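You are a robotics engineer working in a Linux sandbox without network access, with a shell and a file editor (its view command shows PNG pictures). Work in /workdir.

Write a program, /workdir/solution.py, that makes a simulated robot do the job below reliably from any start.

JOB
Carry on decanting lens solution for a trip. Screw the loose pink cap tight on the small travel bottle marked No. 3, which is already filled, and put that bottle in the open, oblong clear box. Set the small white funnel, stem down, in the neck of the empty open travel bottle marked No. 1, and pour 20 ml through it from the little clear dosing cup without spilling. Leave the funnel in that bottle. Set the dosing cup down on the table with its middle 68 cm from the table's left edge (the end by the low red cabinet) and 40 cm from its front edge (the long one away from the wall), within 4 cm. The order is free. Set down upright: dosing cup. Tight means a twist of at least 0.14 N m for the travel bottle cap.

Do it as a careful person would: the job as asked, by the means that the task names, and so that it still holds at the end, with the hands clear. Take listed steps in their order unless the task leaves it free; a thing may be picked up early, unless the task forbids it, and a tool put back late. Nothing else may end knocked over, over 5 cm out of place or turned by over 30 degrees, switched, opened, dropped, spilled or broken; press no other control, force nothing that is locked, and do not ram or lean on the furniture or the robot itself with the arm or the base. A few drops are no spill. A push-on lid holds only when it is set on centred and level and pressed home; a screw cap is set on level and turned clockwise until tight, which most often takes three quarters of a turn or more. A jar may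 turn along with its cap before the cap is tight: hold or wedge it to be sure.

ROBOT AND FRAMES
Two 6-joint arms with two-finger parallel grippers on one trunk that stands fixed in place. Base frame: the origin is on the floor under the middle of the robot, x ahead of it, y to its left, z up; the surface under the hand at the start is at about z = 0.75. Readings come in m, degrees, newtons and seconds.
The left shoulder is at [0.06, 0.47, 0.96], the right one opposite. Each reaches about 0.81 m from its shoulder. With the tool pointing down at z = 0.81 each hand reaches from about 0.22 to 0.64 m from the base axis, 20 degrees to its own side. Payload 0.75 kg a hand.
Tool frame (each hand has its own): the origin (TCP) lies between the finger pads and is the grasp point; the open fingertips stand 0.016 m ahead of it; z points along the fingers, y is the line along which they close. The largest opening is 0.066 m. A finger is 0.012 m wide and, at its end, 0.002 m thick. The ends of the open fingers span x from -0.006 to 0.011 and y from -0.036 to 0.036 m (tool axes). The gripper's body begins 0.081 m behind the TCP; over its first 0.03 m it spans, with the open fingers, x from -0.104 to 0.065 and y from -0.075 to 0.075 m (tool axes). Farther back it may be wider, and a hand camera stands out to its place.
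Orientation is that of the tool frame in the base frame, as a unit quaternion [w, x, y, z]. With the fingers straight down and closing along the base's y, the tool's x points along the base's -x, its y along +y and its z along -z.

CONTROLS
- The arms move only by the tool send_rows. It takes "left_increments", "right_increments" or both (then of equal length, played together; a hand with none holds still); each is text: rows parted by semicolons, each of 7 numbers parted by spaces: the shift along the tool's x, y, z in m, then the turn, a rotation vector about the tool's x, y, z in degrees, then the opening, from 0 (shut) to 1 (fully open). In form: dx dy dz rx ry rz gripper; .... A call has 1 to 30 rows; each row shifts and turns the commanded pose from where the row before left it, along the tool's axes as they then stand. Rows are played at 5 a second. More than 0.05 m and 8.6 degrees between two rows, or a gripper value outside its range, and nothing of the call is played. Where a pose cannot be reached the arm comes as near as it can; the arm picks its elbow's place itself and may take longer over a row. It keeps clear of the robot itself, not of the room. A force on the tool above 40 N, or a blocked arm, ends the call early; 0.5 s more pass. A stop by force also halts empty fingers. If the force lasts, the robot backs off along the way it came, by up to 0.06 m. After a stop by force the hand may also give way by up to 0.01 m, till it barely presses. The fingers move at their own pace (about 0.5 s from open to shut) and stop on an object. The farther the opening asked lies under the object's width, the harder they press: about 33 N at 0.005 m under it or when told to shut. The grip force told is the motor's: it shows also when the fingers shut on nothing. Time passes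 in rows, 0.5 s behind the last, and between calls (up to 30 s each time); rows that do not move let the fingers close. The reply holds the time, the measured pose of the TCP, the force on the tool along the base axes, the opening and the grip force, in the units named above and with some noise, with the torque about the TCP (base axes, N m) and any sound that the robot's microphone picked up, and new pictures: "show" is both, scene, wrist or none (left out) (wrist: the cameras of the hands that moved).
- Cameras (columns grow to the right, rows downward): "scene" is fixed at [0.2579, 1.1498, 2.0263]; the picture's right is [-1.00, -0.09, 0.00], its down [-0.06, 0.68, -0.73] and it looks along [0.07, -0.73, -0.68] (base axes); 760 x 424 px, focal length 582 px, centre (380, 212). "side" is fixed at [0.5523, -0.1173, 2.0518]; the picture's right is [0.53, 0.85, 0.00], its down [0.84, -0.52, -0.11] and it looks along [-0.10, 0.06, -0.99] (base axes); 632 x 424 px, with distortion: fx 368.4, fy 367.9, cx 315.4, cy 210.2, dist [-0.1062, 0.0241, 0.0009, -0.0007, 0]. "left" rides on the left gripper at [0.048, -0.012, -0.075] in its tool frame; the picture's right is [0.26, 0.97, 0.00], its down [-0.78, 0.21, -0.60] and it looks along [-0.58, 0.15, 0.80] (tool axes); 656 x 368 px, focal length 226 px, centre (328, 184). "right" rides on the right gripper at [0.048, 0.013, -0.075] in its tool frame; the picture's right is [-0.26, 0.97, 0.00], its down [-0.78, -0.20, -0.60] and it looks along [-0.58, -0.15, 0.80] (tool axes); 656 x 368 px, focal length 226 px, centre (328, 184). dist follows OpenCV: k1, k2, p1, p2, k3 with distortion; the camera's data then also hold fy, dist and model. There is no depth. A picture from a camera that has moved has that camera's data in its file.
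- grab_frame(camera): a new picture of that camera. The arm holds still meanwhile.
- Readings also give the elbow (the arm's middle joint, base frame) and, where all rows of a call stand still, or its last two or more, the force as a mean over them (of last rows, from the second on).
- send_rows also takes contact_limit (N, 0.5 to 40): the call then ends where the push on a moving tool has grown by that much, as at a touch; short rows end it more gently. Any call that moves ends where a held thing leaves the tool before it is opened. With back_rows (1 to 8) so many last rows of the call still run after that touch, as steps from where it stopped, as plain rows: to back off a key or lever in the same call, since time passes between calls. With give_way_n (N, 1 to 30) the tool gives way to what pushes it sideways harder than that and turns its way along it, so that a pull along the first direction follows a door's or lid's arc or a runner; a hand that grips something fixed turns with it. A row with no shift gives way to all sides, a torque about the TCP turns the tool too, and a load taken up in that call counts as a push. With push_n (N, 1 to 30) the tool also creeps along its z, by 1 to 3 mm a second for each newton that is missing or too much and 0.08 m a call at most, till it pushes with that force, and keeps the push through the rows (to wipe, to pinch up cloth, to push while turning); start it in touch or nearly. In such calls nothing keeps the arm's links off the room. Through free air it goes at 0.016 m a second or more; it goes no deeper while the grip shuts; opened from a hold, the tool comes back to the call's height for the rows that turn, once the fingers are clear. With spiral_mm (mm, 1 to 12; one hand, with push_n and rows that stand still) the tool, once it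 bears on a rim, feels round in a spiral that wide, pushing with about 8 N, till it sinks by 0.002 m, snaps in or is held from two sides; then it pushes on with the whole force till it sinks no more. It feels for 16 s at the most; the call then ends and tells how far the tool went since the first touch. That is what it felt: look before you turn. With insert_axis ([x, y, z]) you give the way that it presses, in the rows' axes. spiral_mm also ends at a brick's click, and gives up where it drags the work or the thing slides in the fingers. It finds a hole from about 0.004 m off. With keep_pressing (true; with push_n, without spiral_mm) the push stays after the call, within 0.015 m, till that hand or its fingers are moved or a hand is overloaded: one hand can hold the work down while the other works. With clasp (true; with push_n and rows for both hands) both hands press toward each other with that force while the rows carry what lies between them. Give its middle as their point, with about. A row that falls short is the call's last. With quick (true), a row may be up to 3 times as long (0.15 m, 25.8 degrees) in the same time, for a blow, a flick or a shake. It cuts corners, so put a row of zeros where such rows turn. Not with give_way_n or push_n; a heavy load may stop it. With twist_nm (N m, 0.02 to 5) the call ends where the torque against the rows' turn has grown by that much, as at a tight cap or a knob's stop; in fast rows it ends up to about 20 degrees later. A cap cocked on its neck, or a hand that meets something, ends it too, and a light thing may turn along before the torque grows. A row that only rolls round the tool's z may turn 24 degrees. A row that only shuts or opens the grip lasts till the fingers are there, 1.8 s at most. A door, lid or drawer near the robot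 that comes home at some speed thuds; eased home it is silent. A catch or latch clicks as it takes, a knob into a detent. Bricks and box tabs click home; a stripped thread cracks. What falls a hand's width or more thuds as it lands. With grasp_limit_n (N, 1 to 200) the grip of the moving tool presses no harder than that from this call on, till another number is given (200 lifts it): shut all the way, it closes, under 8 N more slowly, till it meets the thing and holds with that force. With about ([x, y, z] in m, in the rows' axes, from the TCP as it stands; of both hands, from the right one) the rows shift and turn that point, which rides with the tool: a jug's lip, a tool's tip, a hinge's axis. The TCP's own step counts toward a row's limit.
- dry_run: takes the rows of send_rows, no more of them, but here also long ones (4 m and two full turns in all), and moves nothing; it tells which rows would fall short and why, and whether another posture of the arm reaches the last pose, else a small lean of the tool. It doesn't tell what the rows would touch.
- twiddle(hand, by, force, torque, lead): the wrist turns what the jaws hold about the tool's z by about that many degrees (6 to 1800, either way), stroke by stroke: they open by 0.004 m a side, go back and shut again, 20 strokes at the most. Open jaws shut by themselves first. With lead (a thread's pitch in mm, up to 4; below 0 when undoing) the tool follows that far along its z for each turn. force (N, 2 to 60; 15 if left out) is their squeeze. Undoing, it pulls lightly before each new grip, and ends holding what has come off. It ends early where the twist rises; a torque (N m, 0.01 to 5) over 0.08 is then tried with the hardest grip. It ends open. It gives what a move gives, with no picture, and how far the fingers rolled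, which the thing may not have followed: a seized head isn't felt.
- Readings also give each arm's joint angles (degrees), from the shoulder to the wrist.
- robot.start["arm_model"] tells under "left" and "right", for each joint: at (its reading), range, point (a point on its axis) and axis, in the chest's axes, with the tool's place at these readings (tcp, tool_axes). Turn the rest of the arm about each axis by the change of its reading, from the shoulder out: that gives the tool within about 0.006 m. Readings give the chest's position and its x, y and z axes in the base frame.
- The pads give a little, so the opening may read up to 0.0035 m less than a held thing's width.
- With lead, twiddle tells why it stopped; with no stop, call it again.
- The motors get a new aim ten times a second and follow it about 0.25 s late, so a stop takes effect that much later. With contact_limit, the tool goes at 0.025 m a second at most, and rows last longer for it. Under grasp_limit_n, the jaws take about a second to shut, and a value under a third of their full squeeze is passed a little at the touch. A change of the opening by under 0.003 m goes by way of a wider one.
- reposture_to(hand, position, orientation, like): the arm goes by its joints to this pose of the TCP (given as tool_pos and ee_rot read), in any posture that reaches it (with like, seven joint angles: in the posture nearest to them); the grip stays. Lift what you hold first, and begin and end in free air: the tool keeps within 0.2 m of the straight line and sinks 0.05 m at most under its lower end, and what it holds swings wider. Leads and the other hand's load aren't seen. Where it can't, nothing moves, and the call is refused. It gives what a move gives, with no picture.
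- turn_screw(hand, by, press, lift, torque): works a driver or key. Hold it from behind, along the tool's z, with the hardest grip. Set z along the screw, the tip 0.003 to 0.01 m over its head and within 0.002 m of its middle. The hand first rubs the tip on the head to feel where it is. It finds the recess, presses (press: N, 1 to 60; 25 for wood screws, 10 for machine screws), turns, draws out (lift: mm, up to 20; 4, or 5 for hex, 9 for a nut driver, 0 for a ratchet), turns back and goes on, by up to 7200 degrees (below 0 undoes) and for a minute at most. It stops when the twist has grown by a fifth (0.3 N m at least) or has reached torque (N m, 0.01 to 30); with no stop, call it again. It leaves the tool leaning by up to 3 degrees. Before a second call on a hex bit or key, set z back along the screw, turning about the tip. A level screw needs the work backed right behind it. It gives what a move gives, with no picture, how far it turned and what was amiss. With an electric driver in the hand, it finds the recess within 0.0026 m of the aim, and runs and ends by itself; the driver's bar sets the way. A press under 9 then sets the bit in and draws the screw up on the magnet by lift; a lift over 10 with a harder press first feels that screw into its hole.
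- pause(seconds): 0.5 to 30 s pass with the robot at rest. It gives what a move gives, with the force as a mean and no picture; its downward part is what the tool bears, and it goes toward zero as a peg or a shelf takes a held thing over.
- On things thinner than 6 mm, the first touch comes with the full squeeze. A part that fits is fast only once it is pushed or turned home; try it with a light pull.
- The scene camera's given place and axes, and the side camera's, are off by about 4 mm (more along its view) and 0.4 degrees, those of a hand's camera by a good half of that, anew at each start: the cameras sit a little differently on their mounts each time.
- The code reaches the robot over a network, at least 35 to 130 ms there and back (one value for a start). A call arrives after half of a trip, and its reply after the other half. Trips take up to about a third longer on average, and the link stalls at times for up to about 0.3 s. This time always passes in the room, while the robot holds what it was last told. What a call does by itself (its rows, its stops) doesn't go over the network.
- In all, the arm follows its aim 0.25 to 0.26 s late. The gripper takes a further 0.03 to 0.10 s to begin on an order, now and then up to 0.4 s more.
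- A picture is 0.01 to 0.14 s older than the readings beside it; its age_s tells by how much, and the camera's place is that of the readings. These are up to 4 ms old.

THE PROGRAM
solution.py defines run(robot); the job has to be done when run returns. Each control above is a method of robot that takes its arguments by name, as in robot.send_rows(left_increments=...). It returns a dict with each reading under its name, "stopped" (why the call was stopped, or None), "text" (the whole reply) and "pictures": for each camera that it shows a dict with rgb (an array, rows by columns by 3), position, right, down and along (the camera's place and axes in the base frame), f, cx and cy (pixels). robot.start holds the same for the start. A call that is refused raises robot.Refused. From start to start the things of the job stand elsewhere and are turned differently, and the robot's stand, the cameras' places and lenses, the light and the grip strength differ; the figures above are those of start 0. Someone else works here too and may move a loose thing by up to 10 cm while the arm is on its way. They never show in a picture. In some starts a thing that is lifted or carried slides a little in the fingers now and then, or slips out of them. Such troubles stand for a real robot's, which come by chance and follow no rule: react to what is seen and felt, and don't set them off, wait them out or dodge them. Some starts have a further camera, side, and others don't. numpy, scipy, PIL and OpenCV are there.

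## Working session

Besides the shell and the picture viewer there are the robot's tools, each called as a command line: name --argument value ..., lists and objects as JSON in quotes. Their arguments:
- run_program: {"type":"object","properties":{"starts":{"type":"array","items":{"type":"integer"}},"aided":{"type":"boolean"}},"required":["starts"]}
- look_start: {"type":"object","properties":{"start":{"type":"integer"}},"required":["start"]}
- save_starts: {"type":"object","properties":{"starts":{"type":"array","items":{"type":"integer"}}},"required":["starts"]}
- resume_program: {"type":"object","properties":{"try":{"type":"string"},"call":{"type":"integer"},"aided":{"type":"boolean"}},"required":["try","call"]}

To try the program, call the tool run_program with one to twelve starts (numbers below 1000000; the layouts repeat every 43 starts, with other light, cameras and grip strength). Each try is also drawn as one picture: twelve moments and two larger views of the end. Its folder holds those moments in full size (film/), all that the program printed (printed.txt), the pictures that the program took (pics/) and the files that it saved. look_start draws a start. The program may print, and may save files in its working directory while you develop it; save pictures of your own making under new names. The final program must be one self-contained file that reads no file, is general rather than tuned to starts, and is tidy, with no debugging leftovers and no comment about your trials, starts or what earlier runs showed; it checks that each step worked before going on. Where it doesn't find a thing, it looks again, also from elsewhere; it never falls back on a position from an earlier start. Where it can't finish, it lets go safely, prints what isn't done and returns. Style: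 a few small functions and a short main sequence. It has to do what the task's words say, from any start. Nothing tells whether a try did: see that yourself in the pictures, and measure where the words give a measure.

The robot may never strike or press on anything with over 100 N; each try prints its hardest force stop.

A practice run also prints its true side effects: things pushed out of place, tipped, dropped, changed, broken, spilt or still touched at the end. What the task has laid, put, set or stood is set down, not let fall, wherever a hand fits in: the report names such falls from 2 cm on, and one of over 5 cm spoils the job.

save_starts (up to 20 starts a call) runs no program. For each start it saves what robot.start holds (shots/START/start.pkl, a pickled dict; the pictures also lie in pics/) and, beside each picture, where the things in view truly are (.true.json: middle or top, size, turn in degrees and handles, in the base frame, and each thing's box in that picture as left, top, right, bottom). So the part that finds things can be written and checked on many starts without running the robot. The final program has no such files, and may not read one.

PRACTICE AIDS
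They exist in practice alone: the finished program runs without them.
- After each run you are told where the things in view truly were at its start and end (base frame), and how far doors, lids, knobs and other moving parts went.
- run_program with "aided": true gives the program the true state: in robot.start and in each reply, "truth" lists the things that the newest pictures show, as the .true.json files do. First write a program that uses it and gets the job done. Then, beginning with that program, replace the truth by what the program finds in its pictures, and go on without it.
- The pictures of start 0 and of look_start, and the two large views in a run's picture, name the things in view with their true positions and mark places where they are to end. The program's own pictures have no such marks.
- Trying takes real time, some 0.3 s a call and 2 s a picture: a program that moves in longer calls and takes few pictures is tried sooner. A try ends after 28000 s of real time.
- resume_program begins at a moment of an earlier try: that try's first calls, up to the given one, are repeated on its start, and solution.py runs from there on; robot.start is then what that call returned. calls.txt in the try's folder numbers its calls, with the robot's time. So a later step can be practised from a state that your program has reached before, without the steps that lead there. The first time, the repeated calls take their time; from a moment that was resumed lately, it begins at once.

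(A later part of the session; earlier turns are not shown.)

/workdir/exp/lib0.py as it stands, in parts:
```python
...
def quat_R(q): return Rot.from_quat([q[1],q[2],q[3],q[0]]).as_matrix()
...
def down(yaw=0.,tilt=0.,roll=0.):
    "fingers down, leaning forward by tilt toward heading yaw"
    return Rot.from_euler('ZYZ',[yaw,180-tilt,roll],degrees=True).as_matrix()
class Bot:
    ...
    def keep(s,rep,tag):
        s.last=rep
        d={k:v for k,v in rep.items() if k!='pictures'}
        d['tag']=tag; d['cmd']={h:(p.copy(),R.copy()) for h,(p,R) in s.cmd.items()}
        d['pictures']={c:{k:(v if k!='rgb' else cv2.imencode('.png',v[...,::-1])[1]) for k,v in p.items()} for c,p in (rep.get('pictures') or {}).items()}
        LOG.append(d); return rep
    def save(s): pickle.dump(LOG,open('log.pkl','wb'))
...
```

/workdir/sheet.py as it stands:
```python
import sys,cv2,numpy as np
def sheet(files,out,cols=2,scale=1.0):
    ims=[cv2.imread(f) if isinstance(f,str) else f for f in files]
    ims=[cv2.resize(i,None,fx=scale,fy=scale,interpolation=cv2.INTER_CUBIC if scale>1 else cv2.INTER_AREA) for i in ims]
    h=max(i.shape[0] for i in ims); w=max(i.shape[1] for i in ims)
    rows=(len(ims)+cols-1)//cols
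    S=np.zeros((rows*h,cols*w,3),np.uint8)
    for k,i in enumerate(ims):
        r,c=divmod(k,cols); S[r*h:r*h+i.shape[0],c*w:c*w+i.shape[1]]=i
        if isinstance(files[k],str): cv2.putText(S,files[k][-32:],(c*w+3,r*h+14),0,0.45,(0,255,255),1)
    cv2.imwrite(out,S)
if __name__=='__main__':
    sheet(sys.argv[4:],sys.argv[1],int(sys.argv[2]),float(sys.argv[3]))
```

View /workdir/v/a.png

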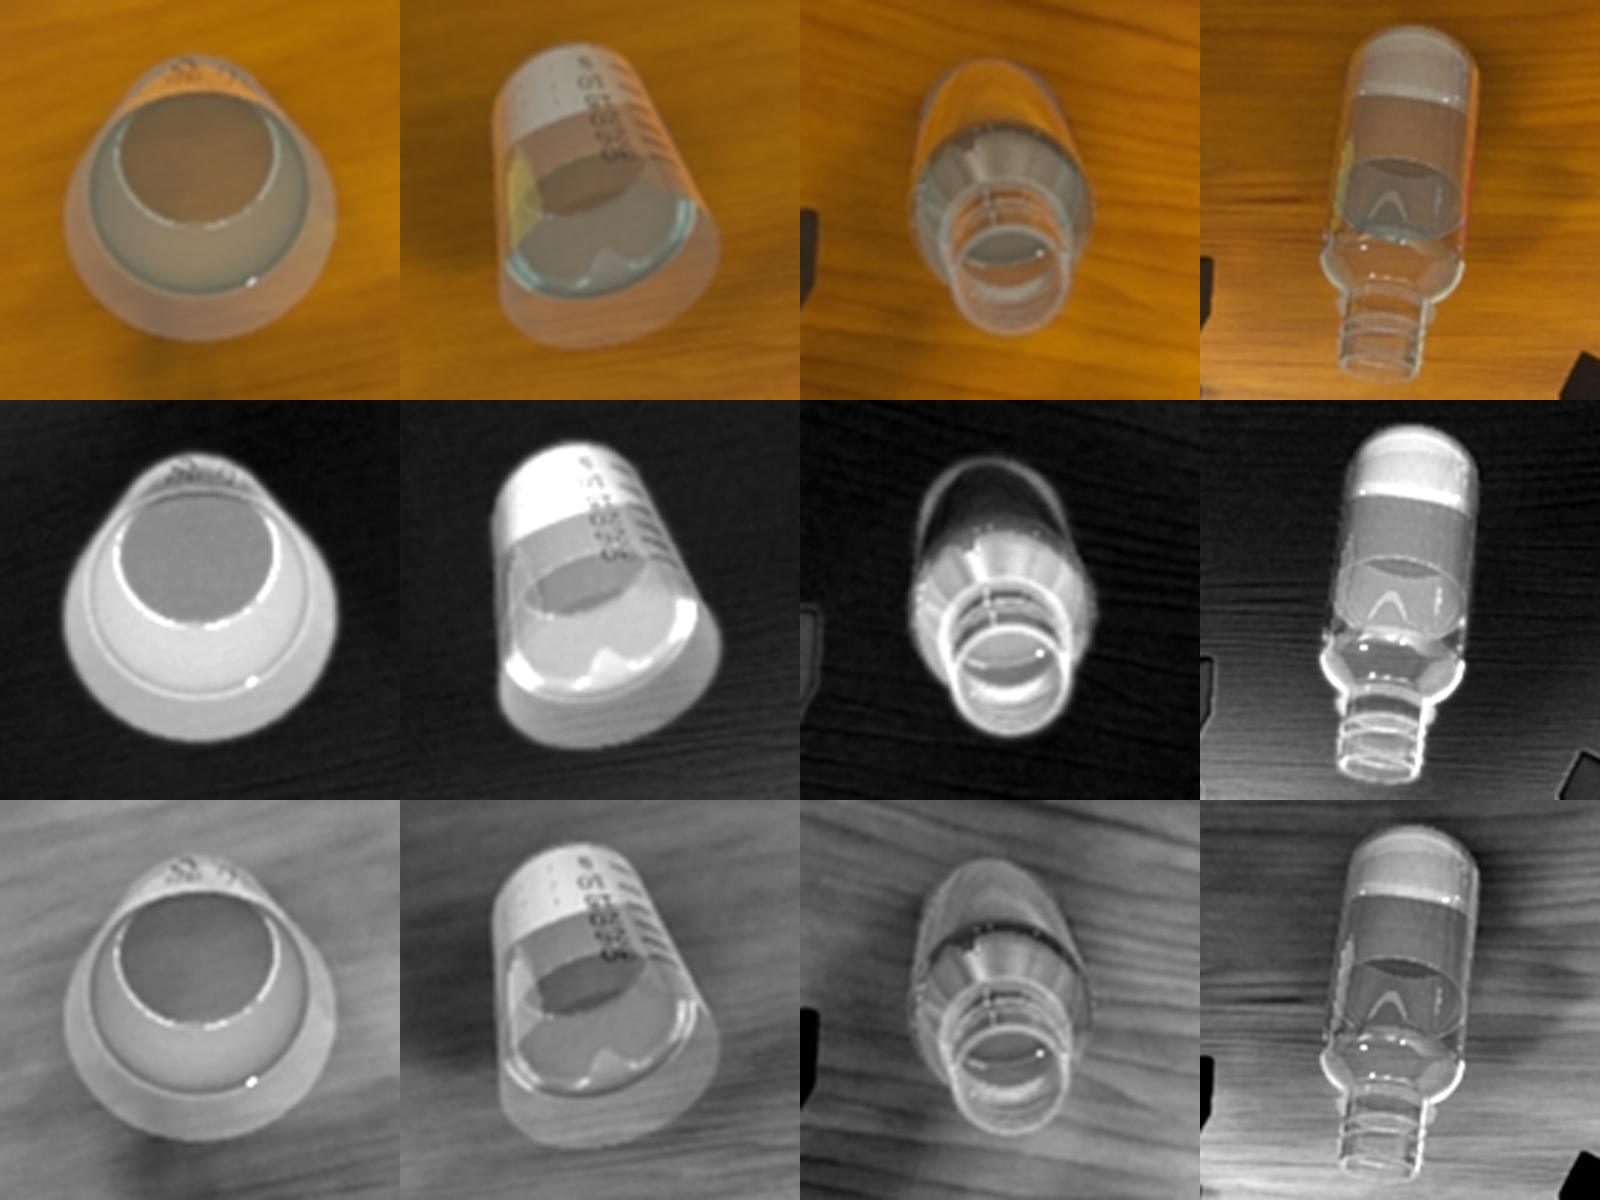

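```bash
cd /workdir; cat > exp/kin.py <<'E'
SHOULDER={'left':np.array([0.06,0.47,0.96]),'right':np.array([0.06,-0.47,0.96])}
UPPER,BEND,FORE,HAND=np.hypot(0.3,0.06),np.degrees(np.arctan2(0.06,0.3)),0.3,0.1997
def eul(axes,*a): return Rot.from_euler(axes,a if len(a)>1 else a[0],degrees=True).as_matrix()
def fk(h,q):
    A=eul('ZY',q[0],q[1]+q[2]); R=A@eul('ZYZ',*q[3:])
    return SHOULDER[h]+UPPER*eul('ZY',q[0],q[1]+BEND)[:,2]+FORE*A[:,2]+HAND*R[:,2],R
def ik(h,p,R,near=None):
    w=p-HAND*R[:,2]-SHOULDER[h]; d=np.linalg.norm(w)
    if d>UPPER+FORE: return None
    a=np.degrees(np.arccos((UPPER**2+d*d-FORE**2)/(2*UPPER*d))); e=np.degrees(np.arccos((d*d-UPPER**2-FORE**2)/(2*UPPER*FORE)))
    q=[np.degrees(np.arctan2(w[1],w[0])),np.degrees(np.arccos(w[2]/d))-a-BEND,e+BEND]
    u=Rot.from_matrix(eul('ZY',q[0],q[1]+q[2]).T@R).as_euler('ZYZ',degrees=True)
    if abs(u[0]-(0 if near is None else near[3]))>90: u=np.array([u[0]+180,-u[1],u[2]+180])
    return np.array(q+list((u+180)%360-180))
def joints(rep,h):
    q=np.delete(np.array(rep[h+'_joint angles']),2)
    return q*([-1,1,1,-1,1,-1] if h=='left' else 1)
E
cat > dev.py <<'E'
exec(open('/workdir/exp/lib0.py').read()); exec(open('/workdir/exp/kin.py').read())
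from sheet import sheet
import glob,json
def load(run):
    d=glob.glob(f'/workdir/runs/{run:03d}_*')[0]
    L=pickle.load(open(d+'/log.pkl','rb'))
    for r in L:
        for c,p in r['pictures'].items(): p['rgb']=cv2.imdecode(p['rgb'],1)[...,::-1].copy()
    return L
E
cat > t2.py <<'E'
from dev import *
L=load(3)
for r in L[1:]:
    if r['pictures']: continue
    h='right' if r['t']<36 else 'left'
    q=joints(r,h); p,R=fk(h,q); pm,Rm=np.array(r[h+'_tool_pos']),quat_R(r[h+'_ee_rot'])
    qc=ik(h,*r['cmd'][h]); qm=ik(h,pm,Rm)
    print(r['tag'].ljust(7),np.round((p-pm)*1e3,1),'q',q,'lag',np.round(qc-q,2))
E
python3 t2.py | awk 'NR<=34 || NR>36'
```

```text
still   [ 0.1  0.2 -0.1] q [51.7 15.4 74.3  0.  91.  51.5] lag [-0.01 -0.03  0.01  0.    0.06  0.08]
a       [0.3 0.2 0.2] q [ 37.1   5.7 105.6   0.3  69.8  37.1] lag [ 0.08 -1.29  0.43 -0.3  -0.25  0.08]
still   [0.1 0.5 0.6] q [ 37.1   5.6 105.8   0.3  69.6  37. ] lag [ 0.08 -1.19  0.23 -0.3  -0.05  0.18]
+x      [ 0.1  0.2 -0.3] q [ 36.9   5.6 105.9   0.3  69.6  36.9] lag [ 0.1  -0.91 -0.23 -0.3   0.04  0.1 ]
+x      [ 0.2  0.3 -0.3] q [ 36.7   5.6 105.8   0.3  69.6  36.7] lag [ 0.11 -0.62 -0.5  -0.3   0.12  0.11]
+x      [ 0.4  0.5 -0.2] q [ 36.6   5.6 105.3   0.3  69.6  36.6] lag [ 0.02 -0.34 -0.37 -0.3   0.21  0.02]
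+x      [0.3 0.5 0.4] q [ 36.4   5.5 105.1   0.3  69.6  36.4] lag [ 0.04  0.04 -0.54 -0.3   0.3   0.04]
+x      [0.5 0.2 0.6] q [ 36.2   5.5 104.8   0.3  69.7  36.2] lag [ 0.05  0.32 -0.61 -0.3   0.29  0.05]
+x      [ 0.2  0.5 -0.1] q [ 36.1   5.6 104.2   0.3  69.8  36.1] lag [-0.03  0.51 -0.39 -0.3   0.28 -0.03]
-x      [ 0.4  0.2 -0. ] q [ 36.    5.6 104.1   0.3  69.9  36. ] lag [ 0.25  0.22  0.09 -0.3   0.09  0.25]
-x      [0.5 0.2 0.1] q [ 36.    5.6 104.1   0.3  69.9  36. ] lag [ 0.44 -0.06  0.46 -0.3  -0.    0.44]
-x      [ 0.6  0.1 -0.2] q [ 36.3   5.6 104.4   0.3  69.9  36.3] lag [ 0.32 -0.34  0.53 -0.3  -0.09  0.32]
-x      [ 0.7 -0.  -0.3] q [ 36.4   5.6 104.7   0.3  69.9  36.4] lag [ 0.41 -0.62  0.6  -0.3  -0.18  0.41]
-x      [ 0.2  0.2 -0.6] q [ 36.7   5.6 105.    0.3  69.9  36.6] lag [ 0.3  -0.91  0.67 -0.3  -0.26  0.4 ]
-x      [0.1 0.3 0.2] q [ 36.9   5.5 105.4   0.3  69.9  36.7] lag [ 0.28 -1.09  0.63 -0.3  -0.35  0.48]
-x      [0.8 0.3 0. ] q [ 37.1   5.5 105.7   0.3  69.8  37. ] lag [ 0.28 -1.37  0.69 -0.3  -0.33  0.38]
-x      [ 0.6  0.2 -0. ] q [ 37.3   5.2 106.1   0.3  69.7  37.2] lag [ 0.27 -1.35  0.65 -0.3  -0.31  0.37]
+z      [ 0.4  0.5 -0. ] q [ 37.4   5.  106.1   0.3  69.7  37.3] lag [ 0.17 -1.28  0.42 -0.3   0.06  0.27]
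+z      [0.6 0.5 0.5] q [ 37.4   4.8 106.1   0.3  69.9  37.3] lag [ 0.17 -1.21  0.17 -0.3   0.23  0.27]
+z      [0.5 0.2 0.4] q [ 37.4   4.7 106.1   0.3  70.3  37.3] lag [ 0.17 -1.23 -0.07 -0.3   0.2   0.27]
+z      [ 0.1  0.1 -0.3] q [ 37.4   4.7 106.1   0.3  70.7  37.3] lag [ 0.17 -1.36 -0.32 -0.3   0.17  0.27]
+z      [0.6 0.2 0.1] q [ 37.4   4.6 105.8   0.3  71.   37.3] lag [ 0.17 -1.38 -0.27 -0.3   0.25  0.27]
+z      [ 0.5 -0.1 -0.4] q [ 37.4   4.3 105.7   0.3  71.4  37.3] lag [ 0.17 -1.2  -0.42 -0.3   0.22  0.27]
-z      [ 0.8  0.1 -0.2] q [ 37.4   4.3 105.6   0.3  71.4  37.3] lag [ 0.17 -1.08 -0.07 -0.3  -0.15  0.27]
-z      [0.8 0.1 0.5] q [ 37.4   4.2 105.6   0.3  71.2  37.3] lag [ 0.17 -0.86  0.18 -0.3  -0.33  0.27]
-z      [0.5 0.1 0.4] q [ 37.4   4.2 105.6   0.3  70.9  37.3] lag [ 0.17 -0.73  0.43 -0.3  -0.4   0.27]
-z      [ 0.6  0.1 -0.1] q [ 37.4   4.2 105.7   0.3  70.5  37.3] lag [ 0.17 -0.61  0.57 -0.3  -0.37  0.27]
-z      [0.9 0.3 0.4] q [ 37.4   4.2 105.8   0.3  70.1  37.3] lag [ 0.17 -0.48  0.72 -0.3  -0.34  0.27]
-z      [ 0.2 -0.2 -0.2] q [ 37.4   4.2 106.3   0.3  69.8  37.3] lag [ 0.17 -0.35  0.45 -0.3  -0.41  0.27]
-z      [0.4 0.1 0.1] q [ 37.4   4.2 106.4   0.3  69.4  37.3] lag [ 0.17 -0.21  0.59 -0.3  -0.38  0.27]
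-z      [ 0.1 -0.2 -0.2] q [ 37.4   4.2 106.9   0.3  69.   37.3] lag [ 0.17 -0.08  0.33 -0.3  -0.35  0.27]
cup     [ 0.3  0.2 -0. ] q [ 21.2  14.3 108.8   0.6  57.1  20.9] lag [-0.23  0.56 -0.32 -0.6  -0.44  0.07]
cup     [-0.3  0.3 -0.5] q [ 19.9  23.1 106.2   0.8  51.   19.5] lag [-0.09  0.62 -0.42 -0.8  -0.5   0.31]
cup     [ 0.8  0.3 -0.1] q [ 19.6  17.2 101.2   0.8  63.3  19.4] lag [ 0.21 -1.64 -0.4  -0.8   0.34  0.41]
cap     [ 0.2 -0.6  0.3] q [-46.1   6.6  97.9   0.7  76.  -46.3] lag [ 0.06  0.64 -1.58 -0.7   0.44  0.26]
cap     [ 0.5 -0.5  0. ] q [-46.   19.8 109.8   0.8  50.6 -46.3] lag [-0.04  0.09  0.11 -0.8  -0.39  0.26]
cap     [ 0.7 -0.5  0.2] q [-46.   12.9 104.3   0.9  65.2 -46.3] lag [-0.04 -2.01 -0.87 -0.9   0.48  0.26]
fun     [-0.4 -0.5  0.3] q [-46.5  50.8  37.4   0.8  92.6 -46.3] lag [ 0.15  0.38 -2.1  -0.8   0.92 -0.05]
b3      [ 0.3 -0.5  0.2] q [-24.   40.2  60.    0.8  82.5 -24.1] lag [ 0.36 -2.98  1.   -0.8  -0.72  0.46]
b3      [ 0.  -0.7 -0.2] q [-24.   40.5  66.5   0.8  74.3 -24. ] lag [ 0.36 -0.8  -0.19 -0.8  -0.32  0.36]
b3side  [ 0.3 -0.2  0.3] q [-25.2  19.2 119.   72.1   4.3 -79.2] lag [  1.46  -0.12  13.58 -71.68 -35.96  78.97]
```

```bash
cd /workdir; cat > exp/fit0.py <<'E'
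from scipy.ndimage import map_coordinates
from scipy.optimize import least_squares
class View:
    def __init__(s,pic):
        s.rgb=pic['rgb']; s.C=np.array(pic['position'],float)
        s.R=Rot.from_matrix(np.array([pic['right'],pic['down'],pic['along']]).T).as_matrix()
        s.f=np.array([pic['f'],pic.get('fy',pic['f'])]); s.c=np.array([pic['cx'],pic['cy']])-0.5
        s.k=np.array(pic.get('dist',[0]*5),float)
    def project(s,P):
        x=(np.asarray(P)-s.C)@s.R; x=x[...,:2]/x[...,2:]
        r2=(x*x).sum(-1,keepdims=True)
        return x*(1+s.k[0]*r2+s.k[1]*r2*r2)*s.f+s.c
    def ray(s,uv):
        y=x=(np.asarray(uv,float)-s.c)/s.f
        for _ in range(5):
            r2=(x*x).sum(-1,keepdims=True); x=y/(1+s.k[0]*r2+s.k[1]*r2*r2)
        return np.concatenate([x,np.ones_like(x[...,:1])],-1)@s.R.T
    def on(s,uv,z):
        d=s.ray(uv); return s.C+d*(z-s.C[2])/d[...,2:]
def outline(prof,eye):
    "points and normals of the silhouette of a solid of revolution (profile rows r,z), in its frame"
    prof=np.asarray(prof,float)
    seg=np.diff(prof,axis=0); ang=np.r_[-np.pi/2,np.arctan2(-seg[:,0],seg[:,1]),np.pi/2]
    S=[]
    for i,p in enumerate(prof):
        if ang[i+1]>ang[i]: S.append(np.c_[np.repeat([p],64,0),np.full(64,np.nan),np.arange(64)*2*np.pi/64,np.full(64,ang[i]),np.full(64,ang[i+1])])
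    P=[];N=[]
    for s in S:
        r,z,phi=s[:,0],s[:,1],s[:,3]
        a=np.arctan2(r-eye[0]*np.cos(phi)-eye[1]*np.sin(phi),eye[2]-z); a=(a+np.pi/2)%np.pi-np.pi/2
        ok=(a>=s[:,4])&(a<=s[:,5])
        P.append(np.c_[r*np.cos(phi),r*np.sin(phi),z][ok]); N.append(np.c_[np.cos(a)*np.cos(phi),np.cos(a)*np.sin(phi),np.sin(a)][ok])
    d=np.hypot(*eye[:2]); head=np.arctan2(eye[1],eye[0])
    for i in range(len(seg)):
        n=max(1,int(np.linalg.norm(seg[i])/0.0015)); t=(np.arange(n)+.5)/n
        r,z=(prof[i]+t[:,None]*seg[i]).T; a=ang[i+1]
        c=(r+np.tan(a)*(z-eye[2]))/max(d,1e-9); ok=abs(c)<1
        for sg in (1,-1):
            phi=head+sg*np.arccos(c[ok])
            P.append(np.c_[r[ok]*np.cos(phi),r[ok]*np.sin(phi),z[ok]]); N.append(np.c_[np.cos(a)*np.cos(phi),np.cos(a)*np.sin(phi),np.full(ok.sum(),np.sin(a))])
    P=np.vstack(P);N=np.vstack(N)
    zs=np.unique(np.r_[prof[:,1],np.linspace(prof[0,1],prof[-1,1],40)]); D=P-eye
    t=(zs[None]-eye[2])/D[:,2:]; gap=np.hypot(eye[0]+t*D[:,:1],eye[1]+t*D[:,1:2])-np.interp(zs,prof[:,1],prof[:,0])
    ok=gap.min(1)>-2e-4
    return P[ok],N[ok]
def fit(view,img,prof,p,R=np.eye(3),reach=(12,6,3,2,2),tilt_sd=4.,pos_sd=0.02,mask=None):
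    p=np.array(p,float);p0=p.copy();R0=R.copy(); w=np.zeros(3)
    for k in reach:
      for it in range(2):
        P,N=outline(prof,R.T@(view.C-p)); W=p+P@R.T; uv=view.project(W)
        n=((N@R.T)@view.R)[:,:2]; n/=np.linalg.norm(n,axis=1,keepdims=True)
        t=np.arange(-k-1,k+1.01,0.25); xy=uv[:,None]+t[None,:,None]*n[:,None]
        v=map_coordinates(img,[xy[...,1],xy[...,0]],order=1,mode='nearest')
        g=v[:,:-8]-v[:,8:]; t=t[4:-4]
        gw=g*np.exp(-0.5*(t/k)**2); j=gw.argmax(1); s=g[np.arange(len(j)),j]; e=t[j]
        wt=np.clip(s/np.median(np.abs(s)+1e-6),0,1)
        J=np.zeros((len(P),6)); c=p+R[:,2]*np.mean(np.array(prof)[:,1])
        for a in range(3):
            d=np.eye(3)[a]*1e-5; J[:,a]=((view.project(W+d)-uv)*n).sum(1)/1e-5
            J[:,3+a]=((view.project(W+np.cross(d,W-c))-uv)*n).sum(1)/1e-5
        pr=np.r_[[1/pos_sd]*3,[1/np.radians(tilt_sd)]*3]*3; x=np.zeros(6)
        for _ in range(6):
            ww=np.sqrt(wt/(1+((e-J@x)/(0.25*k))**2))
            x=np.linalg.lstsq(np.vstack([J*ww[:,None],np.diag(pr)]),np.r_[e*ww,pr*np.r_[p0-p,-w]],rcond=None)[0]
        dR=Rot.from_rotvec(x[3:]).as_matrix(); p=c+x[:3]+dR@(p-c); R=dR@R; w=Rot.from_matrix(R@R0.T).as_rotvec()
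    return p,R,dict(uv=uv,n=n,e=e,wt=wt,P=P,N=N,rms=np.sqrt(np.average(np.minimum(e*e,1),weights=wt)))
def draw(view,info,img=None,size=400):
    uv=info['uv']; c=(uv.min(0)+uv.max(0))/2; h=int(np.ptp(uv,axis=0).max()*0.6)+4
    im=view.rgb[...,::-1].copy() if img is None else cv2.cvtColor(np.clip(img,0,255).astype(np.uint8),cv2.COLOR_GRAY2BGR)
    z=size/(2*h); M=np.array([[z,0,size/2-z*c[0]],[0,z,size/2-z*c[1]]])
    o=cv2.warpAffine(im,M,(size,size),flags=cv2.INTER_CUBIC)
    for u in uv: cv2.circle(o,tuple(np.round(z*(u-c)+size/2).astype(int)),1,(0,255,0),-1)
    return o
PROF={'cap':[(13,0),(13,21),(12,22)],'cup':[(15,0),(20.5,42)],'funnel':[(4.5,0),(5.5,26),(25.5,54),(25.5,56)],
 'bottle':[(14,0),(17,3),(17,53),(15,59),(10,63),(10,79.5)]}
PROF={k:np.array(v)/1e3 for k,v in PROF.items()}
E
echo "exec(open('/workdir/exp/fit0.py').read())" >> dev.py
cat > t3.py <<'E'
from dev import *
L=load(3); out=[]
T={'cup':('cup',[0.443,-0.332]),'cupside':('cup',[0.443,-0.332]),'cap':('cap',[0.33,0.19]),'fun':('funnel',[0.454,0.057]),'b3':('bottle',[0.542,0.259]),'b3side':('bottle',[0.542,0.259])}
for r in L[1:]:
    for c,pic in r['pictures'].items():
        if c=='scene': continue
        v=View(pic); k,xy=T[r['tag']]; p0=np.r_[xy,0.75]; img=v.rgb[...,2].astype(float)
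        p,R,info=fit(v,img,PROF[k],p0,reach=(20,12,6,3,2,2),tilt_sd=8)
        print(r['tag'],np.round((p-p0)*1e3,1),np.round(np.degrees(R[:2,2]),1),round(info['rms'],2))
        out.append(draw(v,info,img*2))
sheet(out,'v/a.png',4)
E
python3 t3.py
```

```text
cup [1.3 4.  5.4] [-0.4 -0.2] 0.21
cup [0.1 3.3 4.1] [-0.4 -0.1] 0.18
cupside [-6.7  8.5  6.5] [-1.3 -0.7] 0.36
cap [ -6.4 -12.2   0.4] [1.1 4.1] 0.17
fun [ -8.  -16.5   2.3] [0.4 1.6] 0.26
b3 [ 10.4 -10.5  -8.9] [-8.8 -1.1] 0.42
b3 [11.5 -9.   0.7] [-10.5   1.7] 0.61
b3side [-6.7 -0.4  3.6] [2.8 4.2] 0.62
```

View /workdir/v/a.png

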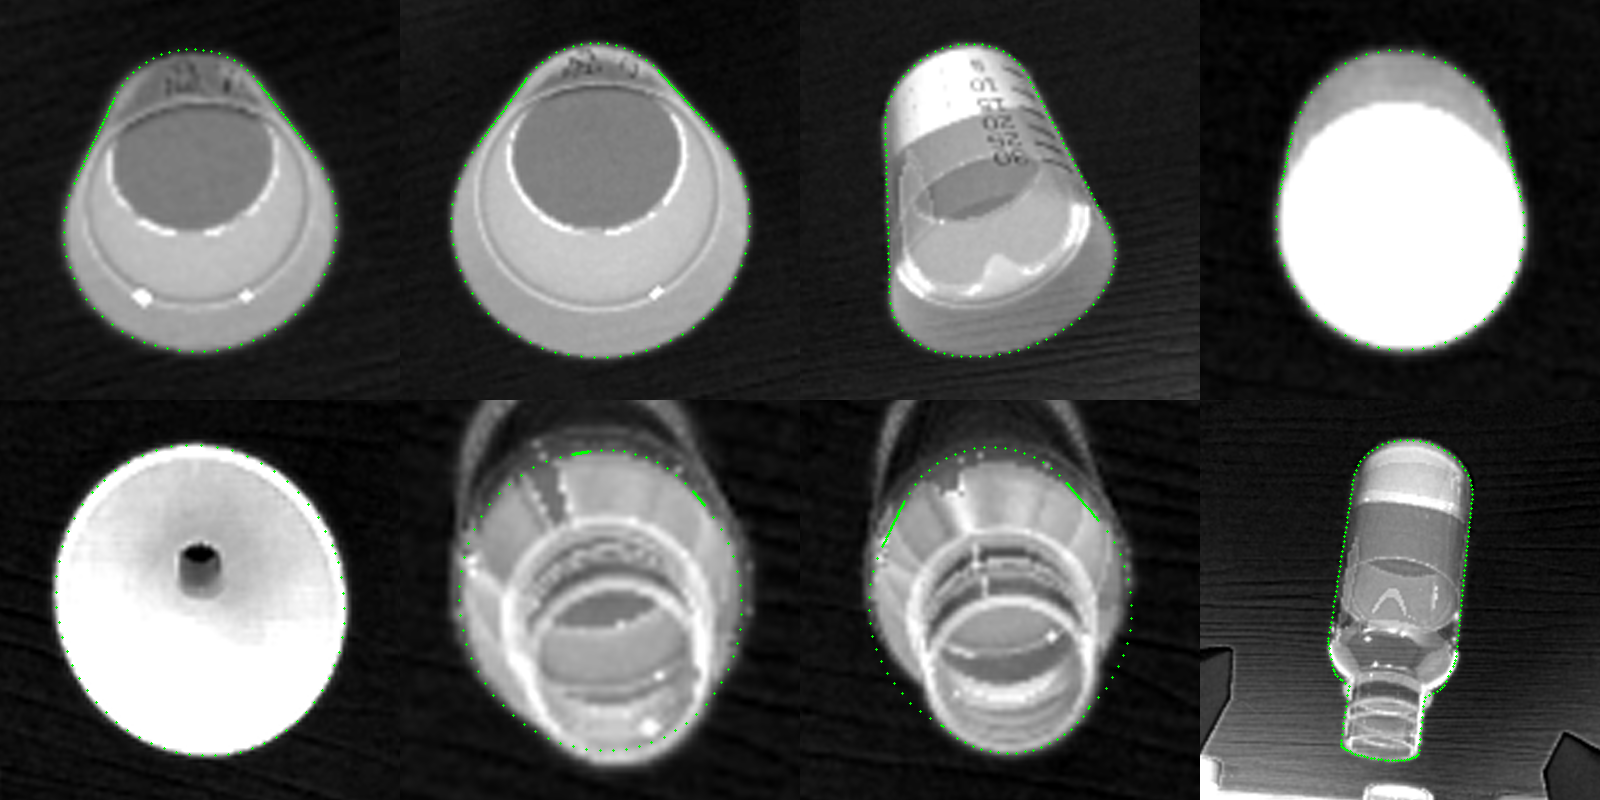

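```bash
cd /workdir; cat > exp/arm1.py <<'E'
def lean(h,p,tilt,roll=0.):
    d=np.asarray(p)[:2]-SHOULDER[h][:2]
    return down(np.degrees(np.arctan2(d[1],d[0])),tilt,roll)
class Arm:
    def __init__(s,b,h):
        s.b,s.h=b,h; s.grip=1.; s.aim=s.q()
        s.hi=np.array([.2,.4,.6,.6,.3,.3]); s.lo=-np.array([.1,1.3,.7,.6,.3,.3])
    def pose(s): return s.b.pose(s.h)
    def q(s): return joints(s.b.last,s.h)
    def solve(s,p,R,near):
        q=ik(s.h,np.asarray(p,float),R,near); q[5]=near[5]+(q[5]-near[5]+180)%360-180
        return q
    def play(s,path,tag='',tail=0,**kw):
        rows=[]; p0,R0=fk(s.h,s.aim)
        for q in path:
            p,R=fk(s.h,q); rows.append([*(R0.T@(p-p0)),*Rot.from_matrix(R0.T@R).as_rotvec(degrees=True),s.grip]); p0,R0=p,R
        rows+=[[0]*6+[s.grip]]*tail
        s.aim=np.array(path[-1]); s.b.cmd[s.h]=(p0,R0)
        for i in range(0,len(rows),30):
            rep=s.b.keep(s.b.r.send_rows(**{s.h+'_increments':';'.join(' '.join(f'{v:.6f}' for v in r) for r in rows[i:i+30])},**kw),tag)
            if rep['stopped']: print('STOP',rep['stopped']); break
        return rep
    def go(s,p,R,step=0.03,tag='',rounds=1,tol=0.0005,**kw):
        for k in range(rounds):
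            q=s.q(); pm,Rm=s.pose()
            dp=pm-fk(s.h,q)[0]
            qt=s.solve(np.asarray(p)-dp,R,q*[1,1,1,0,1,1]); d=qt-q
            lag=np.where(d>.08,s.hi,np.where(d<-.08,s.lo,s.aim-q))
            n=1
            while True:
                path=[s.aim+(qt+lag-s.aim)*t for t in np.arange(n+1)/n]; F=[fk(s.h,x) for x in path]
                if all(np.linalg.norm(a[0]-b[0])<=step and Rot.from_matrix(a[1].T@b[1]).magnitude()<np.radians(7) for a,b in zip(F,F[1:])): break
                n+=1
            rep=s.play(path[1:],tag,tail=1,**kw)
            now=s.aim-s.q()
            s.hi=np.where(d>.08,now,np.maximum(s.hi,now)); s.lo=np.where(d<-.08,now,np.minimum(s.lo,now))
            e=s.pose()[0]-p
            print(f"{rep['t']:.0f} {tag} {s.h} e",np.round(e*1e3,1),np.round(s.q()-qt,1),'lag',np.round(now,1), 'q',s.q().round())
            if np.linalg.norm(e)<tol: break
E
cat > exp/e2.py <<'E'
def run(robot):
    b=Bot(robot); A={h:Arm(b,h) for h in ('left','right')}
    T=lambda n,i=0: np.array([t for t in robot.start['truth'] if t['name']==n][i]['centre'])
    cup,cap,fun,b3,b1=T('dosing cup'),T('travel bottle cap'),T('small funnel'),T('travel bottle',0),T('travel bottle',1)
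    def look(h,name,c,tilt,roll,back,rounds=1):
        R=lean(h,c,tilt,roll); p=c-back*R[:,2]+0.015*R[:,0]
        A[h].go(p,lean(h,p,tilt,roll),tag=f'{name} {tilt} {roll} {back}',rounds=rounds); b.pic(h,f'{name} {tilt} {roll} {back}')
    try:
        for a in [(0,0,.14),(0,0,.05,4),(0,-90,.05),(0,90,.05),(25,0,.06),(50,0,.07,4),(50,60,.10),(55,110,.12),(55,0,.12),(0,0,.16)]: look('right','cup',cup,*a)
        for a in [(0,0,.14),(0,0,.075,4),(25,0,.09),(45,0,.10),(25,0,.2)]: look('right','b1',b1,*a)
        p=np.array([0.35,-0.35,1.0]); A['right'].go(p,lean('right',p,20))
        for a in [(0,0,.25),(0,0,.12),(0,0,.04,4),(0,-90,.05),(0,90,.05),(0,0,.2)]: look('left','cap',cap,*a)
        for a in [(0,0,.15),(25,0,.08),(45,0,.09),(20,0,.17)]: look('left','funnel',fun,*a)
        for a in [(10,0,.16),(10,0,.075,4),(25,0,.09),(45,0,.10),(55,0,.10),(25,0,.2)]: look('left','b3',b3,*a)
        p=np.array([0.40,0.05,0.95]); A['left'].go(p,lean('left',p,0,0)); 
        p=np.array([0.33,-0.12,0.97]); A['right'].go(p,lean('right',p,70)); b.pic('right','hand')
        p=np.array([0.40,0.05,0.95]); A['left'].go(p,lean('left',p,0,80)); b.pic('right','hand'); b.pic('scene','hand')
    finally: b.save()
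E
cat exp/lib0.py exp/kin.py exp/arm1.py exp/e2.py > solution.py
```

```text
(no output)
```

run_program --starts '[0,2]' --aided true

```text
start 0: the program crashed; ended at 3 s after 2 calls; force stops 0; side effects: none; picture: runs/004_start0/film.png
truly, at the start (base frame, m): travel bottle middle [0.542, 0.259, 0.79], turned 51.0 degrees; travel box middle [0.586, -0.027, 0.78], turned 80.0 degrees; small funnel middle [0.454, 0.057, 0.778], turned 42.0 degrees; travel bottle middle [0.365, -0.044, 0.79], turned 59.0 degrees; dosing cup middle [0.443, -0.332, 0.771], turned -110.0 degrees; table top [0.615, -0.02, 0.75], turned -90.0 degrees; travel bottle cap middle [0.33, 0.19, 0.761], turned -90.0 degrees
truly, at the end (base frame, m): travel bottle middle [0.542, 0.259, 0.79], turned 51.0 degrees; travel box middle [0.586, -0.027, 0.78], turned 80.0 degrees; small funnel middle [0.454, 0.057, 0.778], turned 42.0 degrees; travel bottle middle [0.365, -0.044, 0.79], turned 59.0 degrees; dosing cup middle [0.443, -0.332, 0.771], turned -110.0 degrees; table top [0.615, -0.02, 0.75], turned -90.0 degrees; microfibre cloth middle [0.543, -0.592, 0.753], its own corners [[0.454, -0.51, 0.753], [0.461, -0.676, 0.753], [0.627, -0.672, 0.753], [0.621, -0.506, 0.753]], 100% lying open; lens case cap middle [0.746, -0.525, 0.783], turned -90.0 degrees
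3 cup 0 0 0.14 right e [-1.9 -0.2 -2.5] [-0.3  0.   0.5  0.8 -0.2 -0.8] lag [ 0.2 -1.3  0.1 -0.8 -0.1  0.5] q [ 20.  12. 104.   1.  64.  -1.]
Traceback (most recent call last):
  File "solution.py", line 111, in run
    for a in [(0,0,.14),(0,0,.05,4),(0,-90,.05),(0,90,.05),(25,0,.06),(50,0,.07,4),(50,60,.10),(55,110,.12),(55,0,.12),(0,0,.16)]: look('right','cup',cup,*a)
                                                                                                                                   ~~~~^^^^^^^^^^^^^^^^^^^^^^
  File "solution.py", line 109, in look
    A[h].go(p,lean(h,p,tilt,roll),tag=f'{name} {tilt} {roll} {back}',rounds=rounds); b.pic(h,f'{name} {tilt} {roll} {back}')
    ~~~~~~~^^^^^^^^^^^^^^^^^^^^^^^^^^^^^^^^^^^^^^^^^^^^^^^^^^^^^^^^^^^^^^^^^^^^^^^^
  File "solution.py", line 88, in go
    q=s.q(); pm,Rm=s.pose()
  File "solution.py", line 72, in q
    def q(s): return joints(s.b.last,s.h)
                     ~~~~~~^^^^^^^^^^^^^^
  File "solution.py", line 62, in joints
    q=np.delete(np.array(rep[h+'_joint angles']),2)
                         ~~~^^^^^^^^^^^^^^^^^^^
KeyError: 'right_joint angles'

start 2: the program crashed; ended at 4 s after 2 calls; force stops 0; side effects: none; picture: runs/004_start2/film.png
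truly, at the start (base frame, m): travel bottle middle [0.449, 0.245, 0.79], turned -10.0 degrees; travel box middle [0.594, 0.001, 0.78], turned -56.0 degrees; small funnel middle [0.381, 0.113, 0.778], turned -109.0 degrees; travel bottle middle [0.404, -0.084, 0.79], turned -156.0 degrees; dosing cup middle [0.467, -0.336, 0.771], turned 48.0 degrees; table top [0.615, -0.02, 0.75], turned -90.0 degrees; travel bottle cap middle [0.33, 0.19, 0.761], turned -90.0 degrees
truly, at the end (base frame, m): travel bottle middle [0.449, 0.245, 0.79], turned -10.0 degrees; travel box middle [0.594, 0.001, 0.78], turned -56.0 degrees; small funnel middle [0.381, 0.113, 0.778], turned -109.0 degrees; travel bottle middle [0.404, -0.084, 0.79], turned -156.0 degrees; dosing cup middle [0.467, -0.336, 0.771], turned 48.0 degrees; table top [0.615, -0.02, 0.75], turned -90.0 degrees; travel bottle cap middle [0.33, 0.19, 0.761], turned -90.0 degrees; microfibre cloth middle [0.543, -0.592, 0.753], its own corners [[0.454, -0.51, 0.753], [0.46, -0.676, 0.753], [0.627, -0.672, 0.753], [0.621, -0.506, 0.753]], 100% lying open; lens case cap middle [0.684, -0.525, 0.783], turned -90.0 degrees; waste beaker middle [0.719, -0.625, 0.797], turned -90.0 degrees; lid middle [0.83, -0.15, 0.768], turned -90.0 degrees
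3 cup 0 0 0.14 right e [-2.6  1.9 -1.2] [ 0.  -0.2  0.6  0.7 -0.3 -0.6] lag [-0.1  0.6  0.  -0.7 -0.   0.3] q [18. 16. 99.  1. 66. -0.]
Traceback (most recent call last):
  File "solution.py", line 111, in run
    for a in [(0,0,.14),(0,0,.05,4),(0,-90,.05),(0,90,.05),(25,0,.06),(50,0,.07,4),(50,60,.10),(55,110,.12),(55,0,.12),(0,0,.16)]: look('right','cup',cup,*a)
                                                                                                                                   ~~~~^^^^^^^^^^^^^^^^^^^^^^
  File "solution.py", line 109, in look
    A[h].go(p,lean(h,p,tilt,roll),tag=f'{name} {tilt} {roll} {back}',rounds=rounds); b.pic(h,f'{name} {tilt} {roll} {back}')
    ~~~~~~~^^^^^^^^^^^^^^^^^^^^^^^^^^^^^^^^^^^^^^^^^^^^^^^^^^^^^^^^^^^^^^^^^^^^^^^^
  File "solution.py", line 88, in go
    q=s.q(); pm,Rm=s.pose()
  File "solution.py", line 72, in q
    def q(s): return joints(s.b.last,s.h)
                     ~~~~~~^^^^^^^^^^^^^^
  File "solution.py", line 62, in joints
    q=np.delete(np.array(rep[h+'_joint angles']),2)
                         ~~~^^^^^^^^^^^^^^^^^^^
KeyError: 'right_joint angles'
```

```bash
cd /workdir; sed -i 's/^        s.last=rep$/        s.last={**s.last,**rep}; rep=s.last/' exp/lib0.py; cat exp/lib0.py exp/kin.py exp/arm1.py exp/e2.py > solution.py
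```

```text
(no output)
```

run_program --starts '[0,2]' --aided true

```text
start 0: the program ran to its end; ended at 103 s after 82 calls; force stops 0; side effects: none; picture: runs/005_start0/film.png
truly, at the start (base frame, m): travel bottle middle [0.542, 0.259, 0.79], turned 51.0 degrees; travel box middle [0.586, -0.027, 0.78], turned 80.0 degrees; small funnel middle [0.454, 0.057, 0.778], turned 42.0 degrees; travel bottle middle [0.365, -0.044, 0.79], turned 59.0 degrees; dosing cup middle [0.443, -0.332, 0.771], turned -110.0 degrees; table top [0.615, -0.02, 0.75], turned -90.0 degrees; travel bottle cap middle [0.33, 0.19, 0.761], turned -90.0 degrees
truly, at the end (base frame, m): travel bottle middle [0.542, 0.259, 0.79], turned 51.0 degrees; travel box middle [0.586, -0.027, 0.78], turned 80.0 degrees; small funnel middle [0.454, 0.057, 0.778], turned 42.0 degrees; travel bottle middle [0.365, -0.044, 0.79], turned 59.0 degrees; dosing cup middle [0.443, -0.332, 0.771], turned -110.0 degrees; table top [0.615, -0.02, 0.75], turned -90.0 degrees; travel bottle cap middle [0.33, 0.19, 0.761], turned -90.0 degrees; artificial flower pot middle [0.874, 0.294, 0.848], turned -90.0 degrees; lens solution bottle middle [0.895, 0.198, 0.828], turned 94.0 degrees; lens solution bottle cap middle [0.895, 0.198, 0.902], turned 94.0 degrees; lens solution bottle flip lid middle [0.896, 0.197, 0.913], turned to -0.0 degrees (shut 0.0, open 150.0); travel bottle cap middle [0.83, 0.03, 0.761], turned -90.0 degrees
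truly, parts that move: lens solution bottle flip lid turns from 0 (shut) to 150 (open) degrees: -0 at the start, -0 to -0 on the way, -0 at the end
1 -1.7 -0.1 -1.7  0.   1.6] q [-44.  22. 110.   0.  48.  90.]
76 cap 0 0 0.2 left e [-2.1 -5.  -1.7] [-0.5  0.5 -0.2 -0.5 -0.1 -0.2] lag [ 0.2 -2.1 -0.4 -1.2  0.2  0.4] q [-46.   6. 102.  -0.  72.  -0.]
79 funnel 0 0 0.15 left e [-2.1 -0.9 -2.8] [-0.2  0.1  0.4 -0.2 -0.2  1.1] lag [ 0.4 -0.4 -0.8 -1.   0.4  0.6] q [-46.  46.  45.  -0.  90.   1.]
81 funnel 25 0 0.08 left e [ 1.8  1.6 -6.9] [ 0.2  0.9 -0.4  0.8  0.1 -0.6] lag [ 0.2 -3.1  0.6 -1.8 -0.5  1. ] q [-46.  29.  97.   1.  30.  -1.]
82 funnel 45 0 0.09 left e [3.2 3.9 3.9] [ 0.3 -0.7  0.2 -5.4  0.3  5.4] lag [-0.1 -2.4  0.4  3.6 -0.8 -4.4] q [-46.  23. 120.  -5.  -8.   5.]
84 funnel 20 0 0.17 left e [9.2 6.1 0.1] [-0.3  0.6 -0.7  4.9  0.6 -5.2] lag [ 0.2 -3.  -0.1 -1.3 -0.2  0.7] q [-47.  19.  92.   5.  50.  -5.]
87 b3 10 0 0.16 left e [-1.3 -2.5  1.9] [-0.2 -0.3 -0.  -0.   0.  -0.1] lag [ 0.5 -0.1 -0.  -1.3 -0.2  0.8] q [-24.  20.  85.  -0.  65.  -0.]
89 b3 10 0 0.075 left e [1.5 0.8 1.7] [ 0.1 -0.2  0.1  0.1 -0.3 -0.1] lag [ 0.4  0.1  0.2 -1.5 -0.5  0.9] q [-24.  28.  88.   0.  53.  -0.]
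90 b3 10 0 0.075 left e [ 0.2  1.4 -1.5] [ 0.1  0.1  0.2  0.1 -0.3 -0. ] lag [ 0.1 -0.   0.  -1.6  0.1  0.9] q [-24.  29.  89.   0.  53.  -0.]
91 b3 10 0 0.075 left e [-0.7  0.1 -1.8] [-0.1  0.1  0.2  0.1 -0.2 -0.2] lag [ 0.1 -0.1 -0.2 -1.7  0.2  1.2] q [-24.  29.  89.   0.  53.  -0.]
92 b3 10 0 0.075 left e [-0.6 -1.1  3.8] [-0.1 -0.5  0.1 -0.3  0.1  0.3] lag [ 0.2 -2.4 -0.4 -1.4  0.1  0.9] q [-24.  28.  88.  -0.  53.   0.]
93 b3 25 0 0.09 left e [-0.1  0.7  2.7] [-0.1 -0.5  0.2  0.6 -0.2 -0.7] lag [ 0.3 -2.   0.  -1.9 -0.2  1.4] q [-24.  18. 109.   1.  28.  -1.]
95 b3 45 0 0.1 left e [3.7 4.7 1.9] [ 0.3 -0.1 -0.2 -6.2  0.   6.3] lag [ 0.  -1.9  0.2  4.3 -0.3 -4.9] q [-23.  14. 130.  -6. -10.   6.]
96 b3 55 0 0.1 left e [-0.9 -3.2  0.3] [ 0.3 -0.1 -0.1  2.9  0.2 -2.7] lag [-0.3  0.1  0.3  1.4 -0.5 -2.2] q [-23.  19. 138.   3. -32.  -3.]
98 b3 25 0 0.2 left e [  18.2   -8.  -106.1] [ -0.2  11.6  16.8 -10.  -45.1  10.4] lag [ -0.1 -13.5 -17.1  11.4  45.2 -12.6] q [-24.  13. 128. -10.  -2.  10.]
99  left e [ 70.3 239.2 -90.7] [ 27.1 -27.8  78.  -11.3 -91.5  11.5] lag [-27.2  27.9 -95.1  22.7 136.7 -24.1] q [-24.  13. 127. -11.  -1.  12.]
101  right e [-1.2  0.4  6.8] [ 0.4 -0.8 -0.1  0.8  0.3 -0.6] lag [-0.2  0.9  0.4 -1.5 -0.7  0.9] q [ 53.  -2. 139.   1. -28.  -0.]
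102  left e [ 70.6 238.9 -89.2] [ 27.1 -28.1  78.1 -13.8 -91.3 -65.6] lag [ -54.3   56.  -173.2   36.5  228.    53. ] q [-24.  12. 127. -14.  -1.  14.]

start 2: the program ran to its end; ended at 107 s after 84 calls; force stops 0; side effects: none; picture: runs/005_start2/film.png
truly, at the start (base frame, m): travel bottle middle [0.449, 0.245, 0.79], turned -10.0 degrees; travel box middle [0.594, 0.001, 0.78], turned -56.0 degrees; small funnel middle [0.381, 0.113, 0.778], turned -109.0 degrees; travel bottle middle [0.404, -0.084, 0.79], turned -156.0 degrees; dosing cup middle [0.467, -0.336, 0.771], turned 48.0 degrees; table top [0.615, -0.02, 0.75], turned -90.0 degrees; travel bottle cap middle [0.33, 0.19, 0.761], turned -90.0 degrees
truly, at the end (base frame, m): travel bottle middle [0.449, 0.245, 0.79], turned -10.0 degrees; travel box middle [0.594, 0.001, 0.78], turned -56.0 degrees; small funnel middle [0.381, 0.113, 0.778], turned -109.0 degrees; travel bottle middle [0.404, -0.084, 0.79], turned -156.0 degrees; dosing cup middle [0.467, -0.336, 0.771], turned 48.0 degrees; table top [0.615, -0.02, 0.75], turned -90.0 degrees; travel bottle cap middle [0.33, 0.19, 0.761], turned -90.0 degrees
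   2.5 -1.4] [-0.1  0.2 -0.  -0.1  0.9  0.3] lag [ 0.1  0.6  0.4  0.1 -0.2  0. ] q [-44.  22. 110.  -0.  48.  90.]
76 cap 0 0 0.2 left e [2.3 0.  2.4] [ 0.2 -0.3  0.   0.2 -0.4  0.1] lag [-0.5 -1.1 -0.6  0.2  0.2 -0.6] q [-46.   5. 102.   0.  72.  -0.]
78 funnel 0 0 0.15 left e [-0.9 -0.9  2.5] [-0.2 -0.3 -0.   0.1  0.1 -0.6] lag [-0.3  1.1 -0.6  0.   0.2 -0.1] q [-48.  24.  82.   0.  74.  -1.]
80 funnel 25 0 0.08 left e [ 0.2  0.8 -0.9] [ 0.1  0.2 -0.1 -0.1  0.4  0. ] lag [ 0.  -1.3  0.5  0.1 -0.6  0. ] q [-48.  15. 120.  -0.  21.   0.]
81 funnel 45 0 0.09 left e [1.  0.6 3.3] [ 0.2 -0.6  0.1  0.1  0.1 -0.4] lag [-0.1 -0.7  0.4  0.1 -0.7 -0.2] q [-48.  13. 140.   0. -18.  -0.]
83 funnel 20 0 0.17 left e [-0.8  0.8 -4.1] [ 0.1  0.4  0.3 -0.3 -0.4  0.2] lag [-0.4 -1.  -0.9  0.3  0.6 -0.2] q [-48.   3. 115.  -0.  42.   0.]
85 b3 10 0 0.16 left e [0.2 0.6 0.1] [ 0.2  0.2 -0.4 -0.2  0.7  0.3] lag [-0.2  0.8 -0.5  0.5 -0.1 -0.5] q [-30.   7. 105.  -0.  59.   0.]
87 b3 10 0 0.075 left e [-0.8 -0.4 -0.3] [-0.1 -0.2  0.4 -0.3 -0.5 -0.1] lag [-0.3  1.   0.   0.8 -0.2 -0.4] q [-30.  16. 109.  -0.  44.  -0.]
88 b3 10 0 0.075 left e [-0.9  0.6 -1.3] [-0.   0.   0.3  0.3 -0.3  0.1] lag [-0.3  1.  -0.8  0.5  0.2 -0.5] q [-30.  16. 109.   0.  44.  -0.]
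89 b3 10 0 0.075 left e [ 0.3 -1.2  0.1] [-0.1  0.1 -0.1 -0.1 -0.2 -0.1] lag [-0.1  1.  -0.7  0.4  0.4 -0.4] q [-30.  16. 109.  -0.  45.  -0.]
90 b3 10 0 0.075 left e [-0.3 -0.5 -0.1] [-0.1  0.  -0.  -0.1  0.2 -0. ] lag [ 0.   0.9 -0.7  0.6  0.2 -0.4] q [-30.  16. 109.  -0.  45.  -0.]
92 b3 25 0 0.09 left e [ 2.5 -1.1  1.6] [ 0.1  0.1 -0.7 -0.   0.5 -0.1] lag [-0.  -1.1  0.7  0.6 -0.7 -0.3] q [-30.   7. 126.  -0.  22.  -0.]
93 b3 45 0 0.1 left e [-1.  -1.5  1.7] [ 0.1 -0.3  0.2  2.2 -0.2 -2.1] lag [-0.1 -0.9  0.5 -1.6 -0.5  1.9] q [-30.   4. 147.   2. -16.  -2.]
94 b3 55 0 0.1 left e [ 1.2  1.7 -0.1] [-0.2  0.2 -0.  -1.5 -0.2  1.4] lag [ 0.2  0.8  0.5 -0.1 -0.3  0.5] q [-30.  12. 154.  -2. -41.   1.]
97 b3 25 0 0.2 left e [2.7 0.7 1.9] [ 0.4  0.1 -0.5 -0.2  0.2  0.2] lag [-0.2 -0.9 -0.2  0.8  0.  -0.6] q [-30. -13. 126.  -0.  42.   0.]
100  left e [ 1.  -0.3 -2. ] [-0.3  0.4 -0.3  0.9  0.  -0.9] lag [-0.   0.4  0.1 -0.1 -0.   0.3] q [-51.  41.  49.   1.  90.  -1.]
103  right e [-2.4 -3.7  6.1] [-0.1 -1.4  0.7 -0.7 -0.2  0.6] lag [ 0.3  1.5  1.1  0.2 -2.5 -0.7] q [ 52.  -3. 140.  -1. -28.   1.]
106  left e [ 0.  -0.5 -3.8] [ 0.   0.6 -0.3 -0.   0.   0.3] lag [-0.  -1.5  0.9 -0.1 -0.4  0.2] q [-51.  41.  49.  -0.  90.  80.]
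```

```bash
cd /workdir; ls runs; cat > t4.py <<'E'
from dev import *
import sys
L=load(5)
std=set(L[1].keys())
for r in L[-12:]:
    ex=[l for l in r['text'].split('\n') if not l.startswith(('left_','right_','chest','t:'))]
    print(r['tag'],r['t'],ex)
L=load(6) if glob.glob('runs/006*') else pickle.load(open('runs/005_start2/log.pkl','rb'))
E
python3 t4.py; ls runs/005_start2/pics | tail -6
```

```text
003_start0
004_start0
004_start2
005_start0
005_start2
b3 45 0 0.1 93.2 ["left joints allow a turn about the tool's z of: [170.0, -170.0]"]
b3 45 0 0.1 93.2 ['taken']
b3 55 0 0.1 94.5 ["left joints allow a turn about the tool's z of: [170.0, -170.0]"]
b3 55 0 0.1 94.5 ['taken']
b3 25 0 0.2 97.0 ["left joints allow a turn about the tool's z of: [170.0, -170.0]"]
b3 25 0 0.2 97.0 ['taken']
 100.0 ["left joints allow a turn about the tool's z of: [170.0, -170.0]"]
 103.0 ["right joints allow a turn about the tool's z of: [170.0, -170.0]"]
hand 103.0 ['taken']
 106.3 ["left joints allow a turn about the tool's z of: [90.0, -250.0]"]
hand 106.3 ['taken']
hand 106.3 ['taken']
098_right.json
098_right.png
101_right.json
101_right.png
102_scene.json
102_scene.png
```

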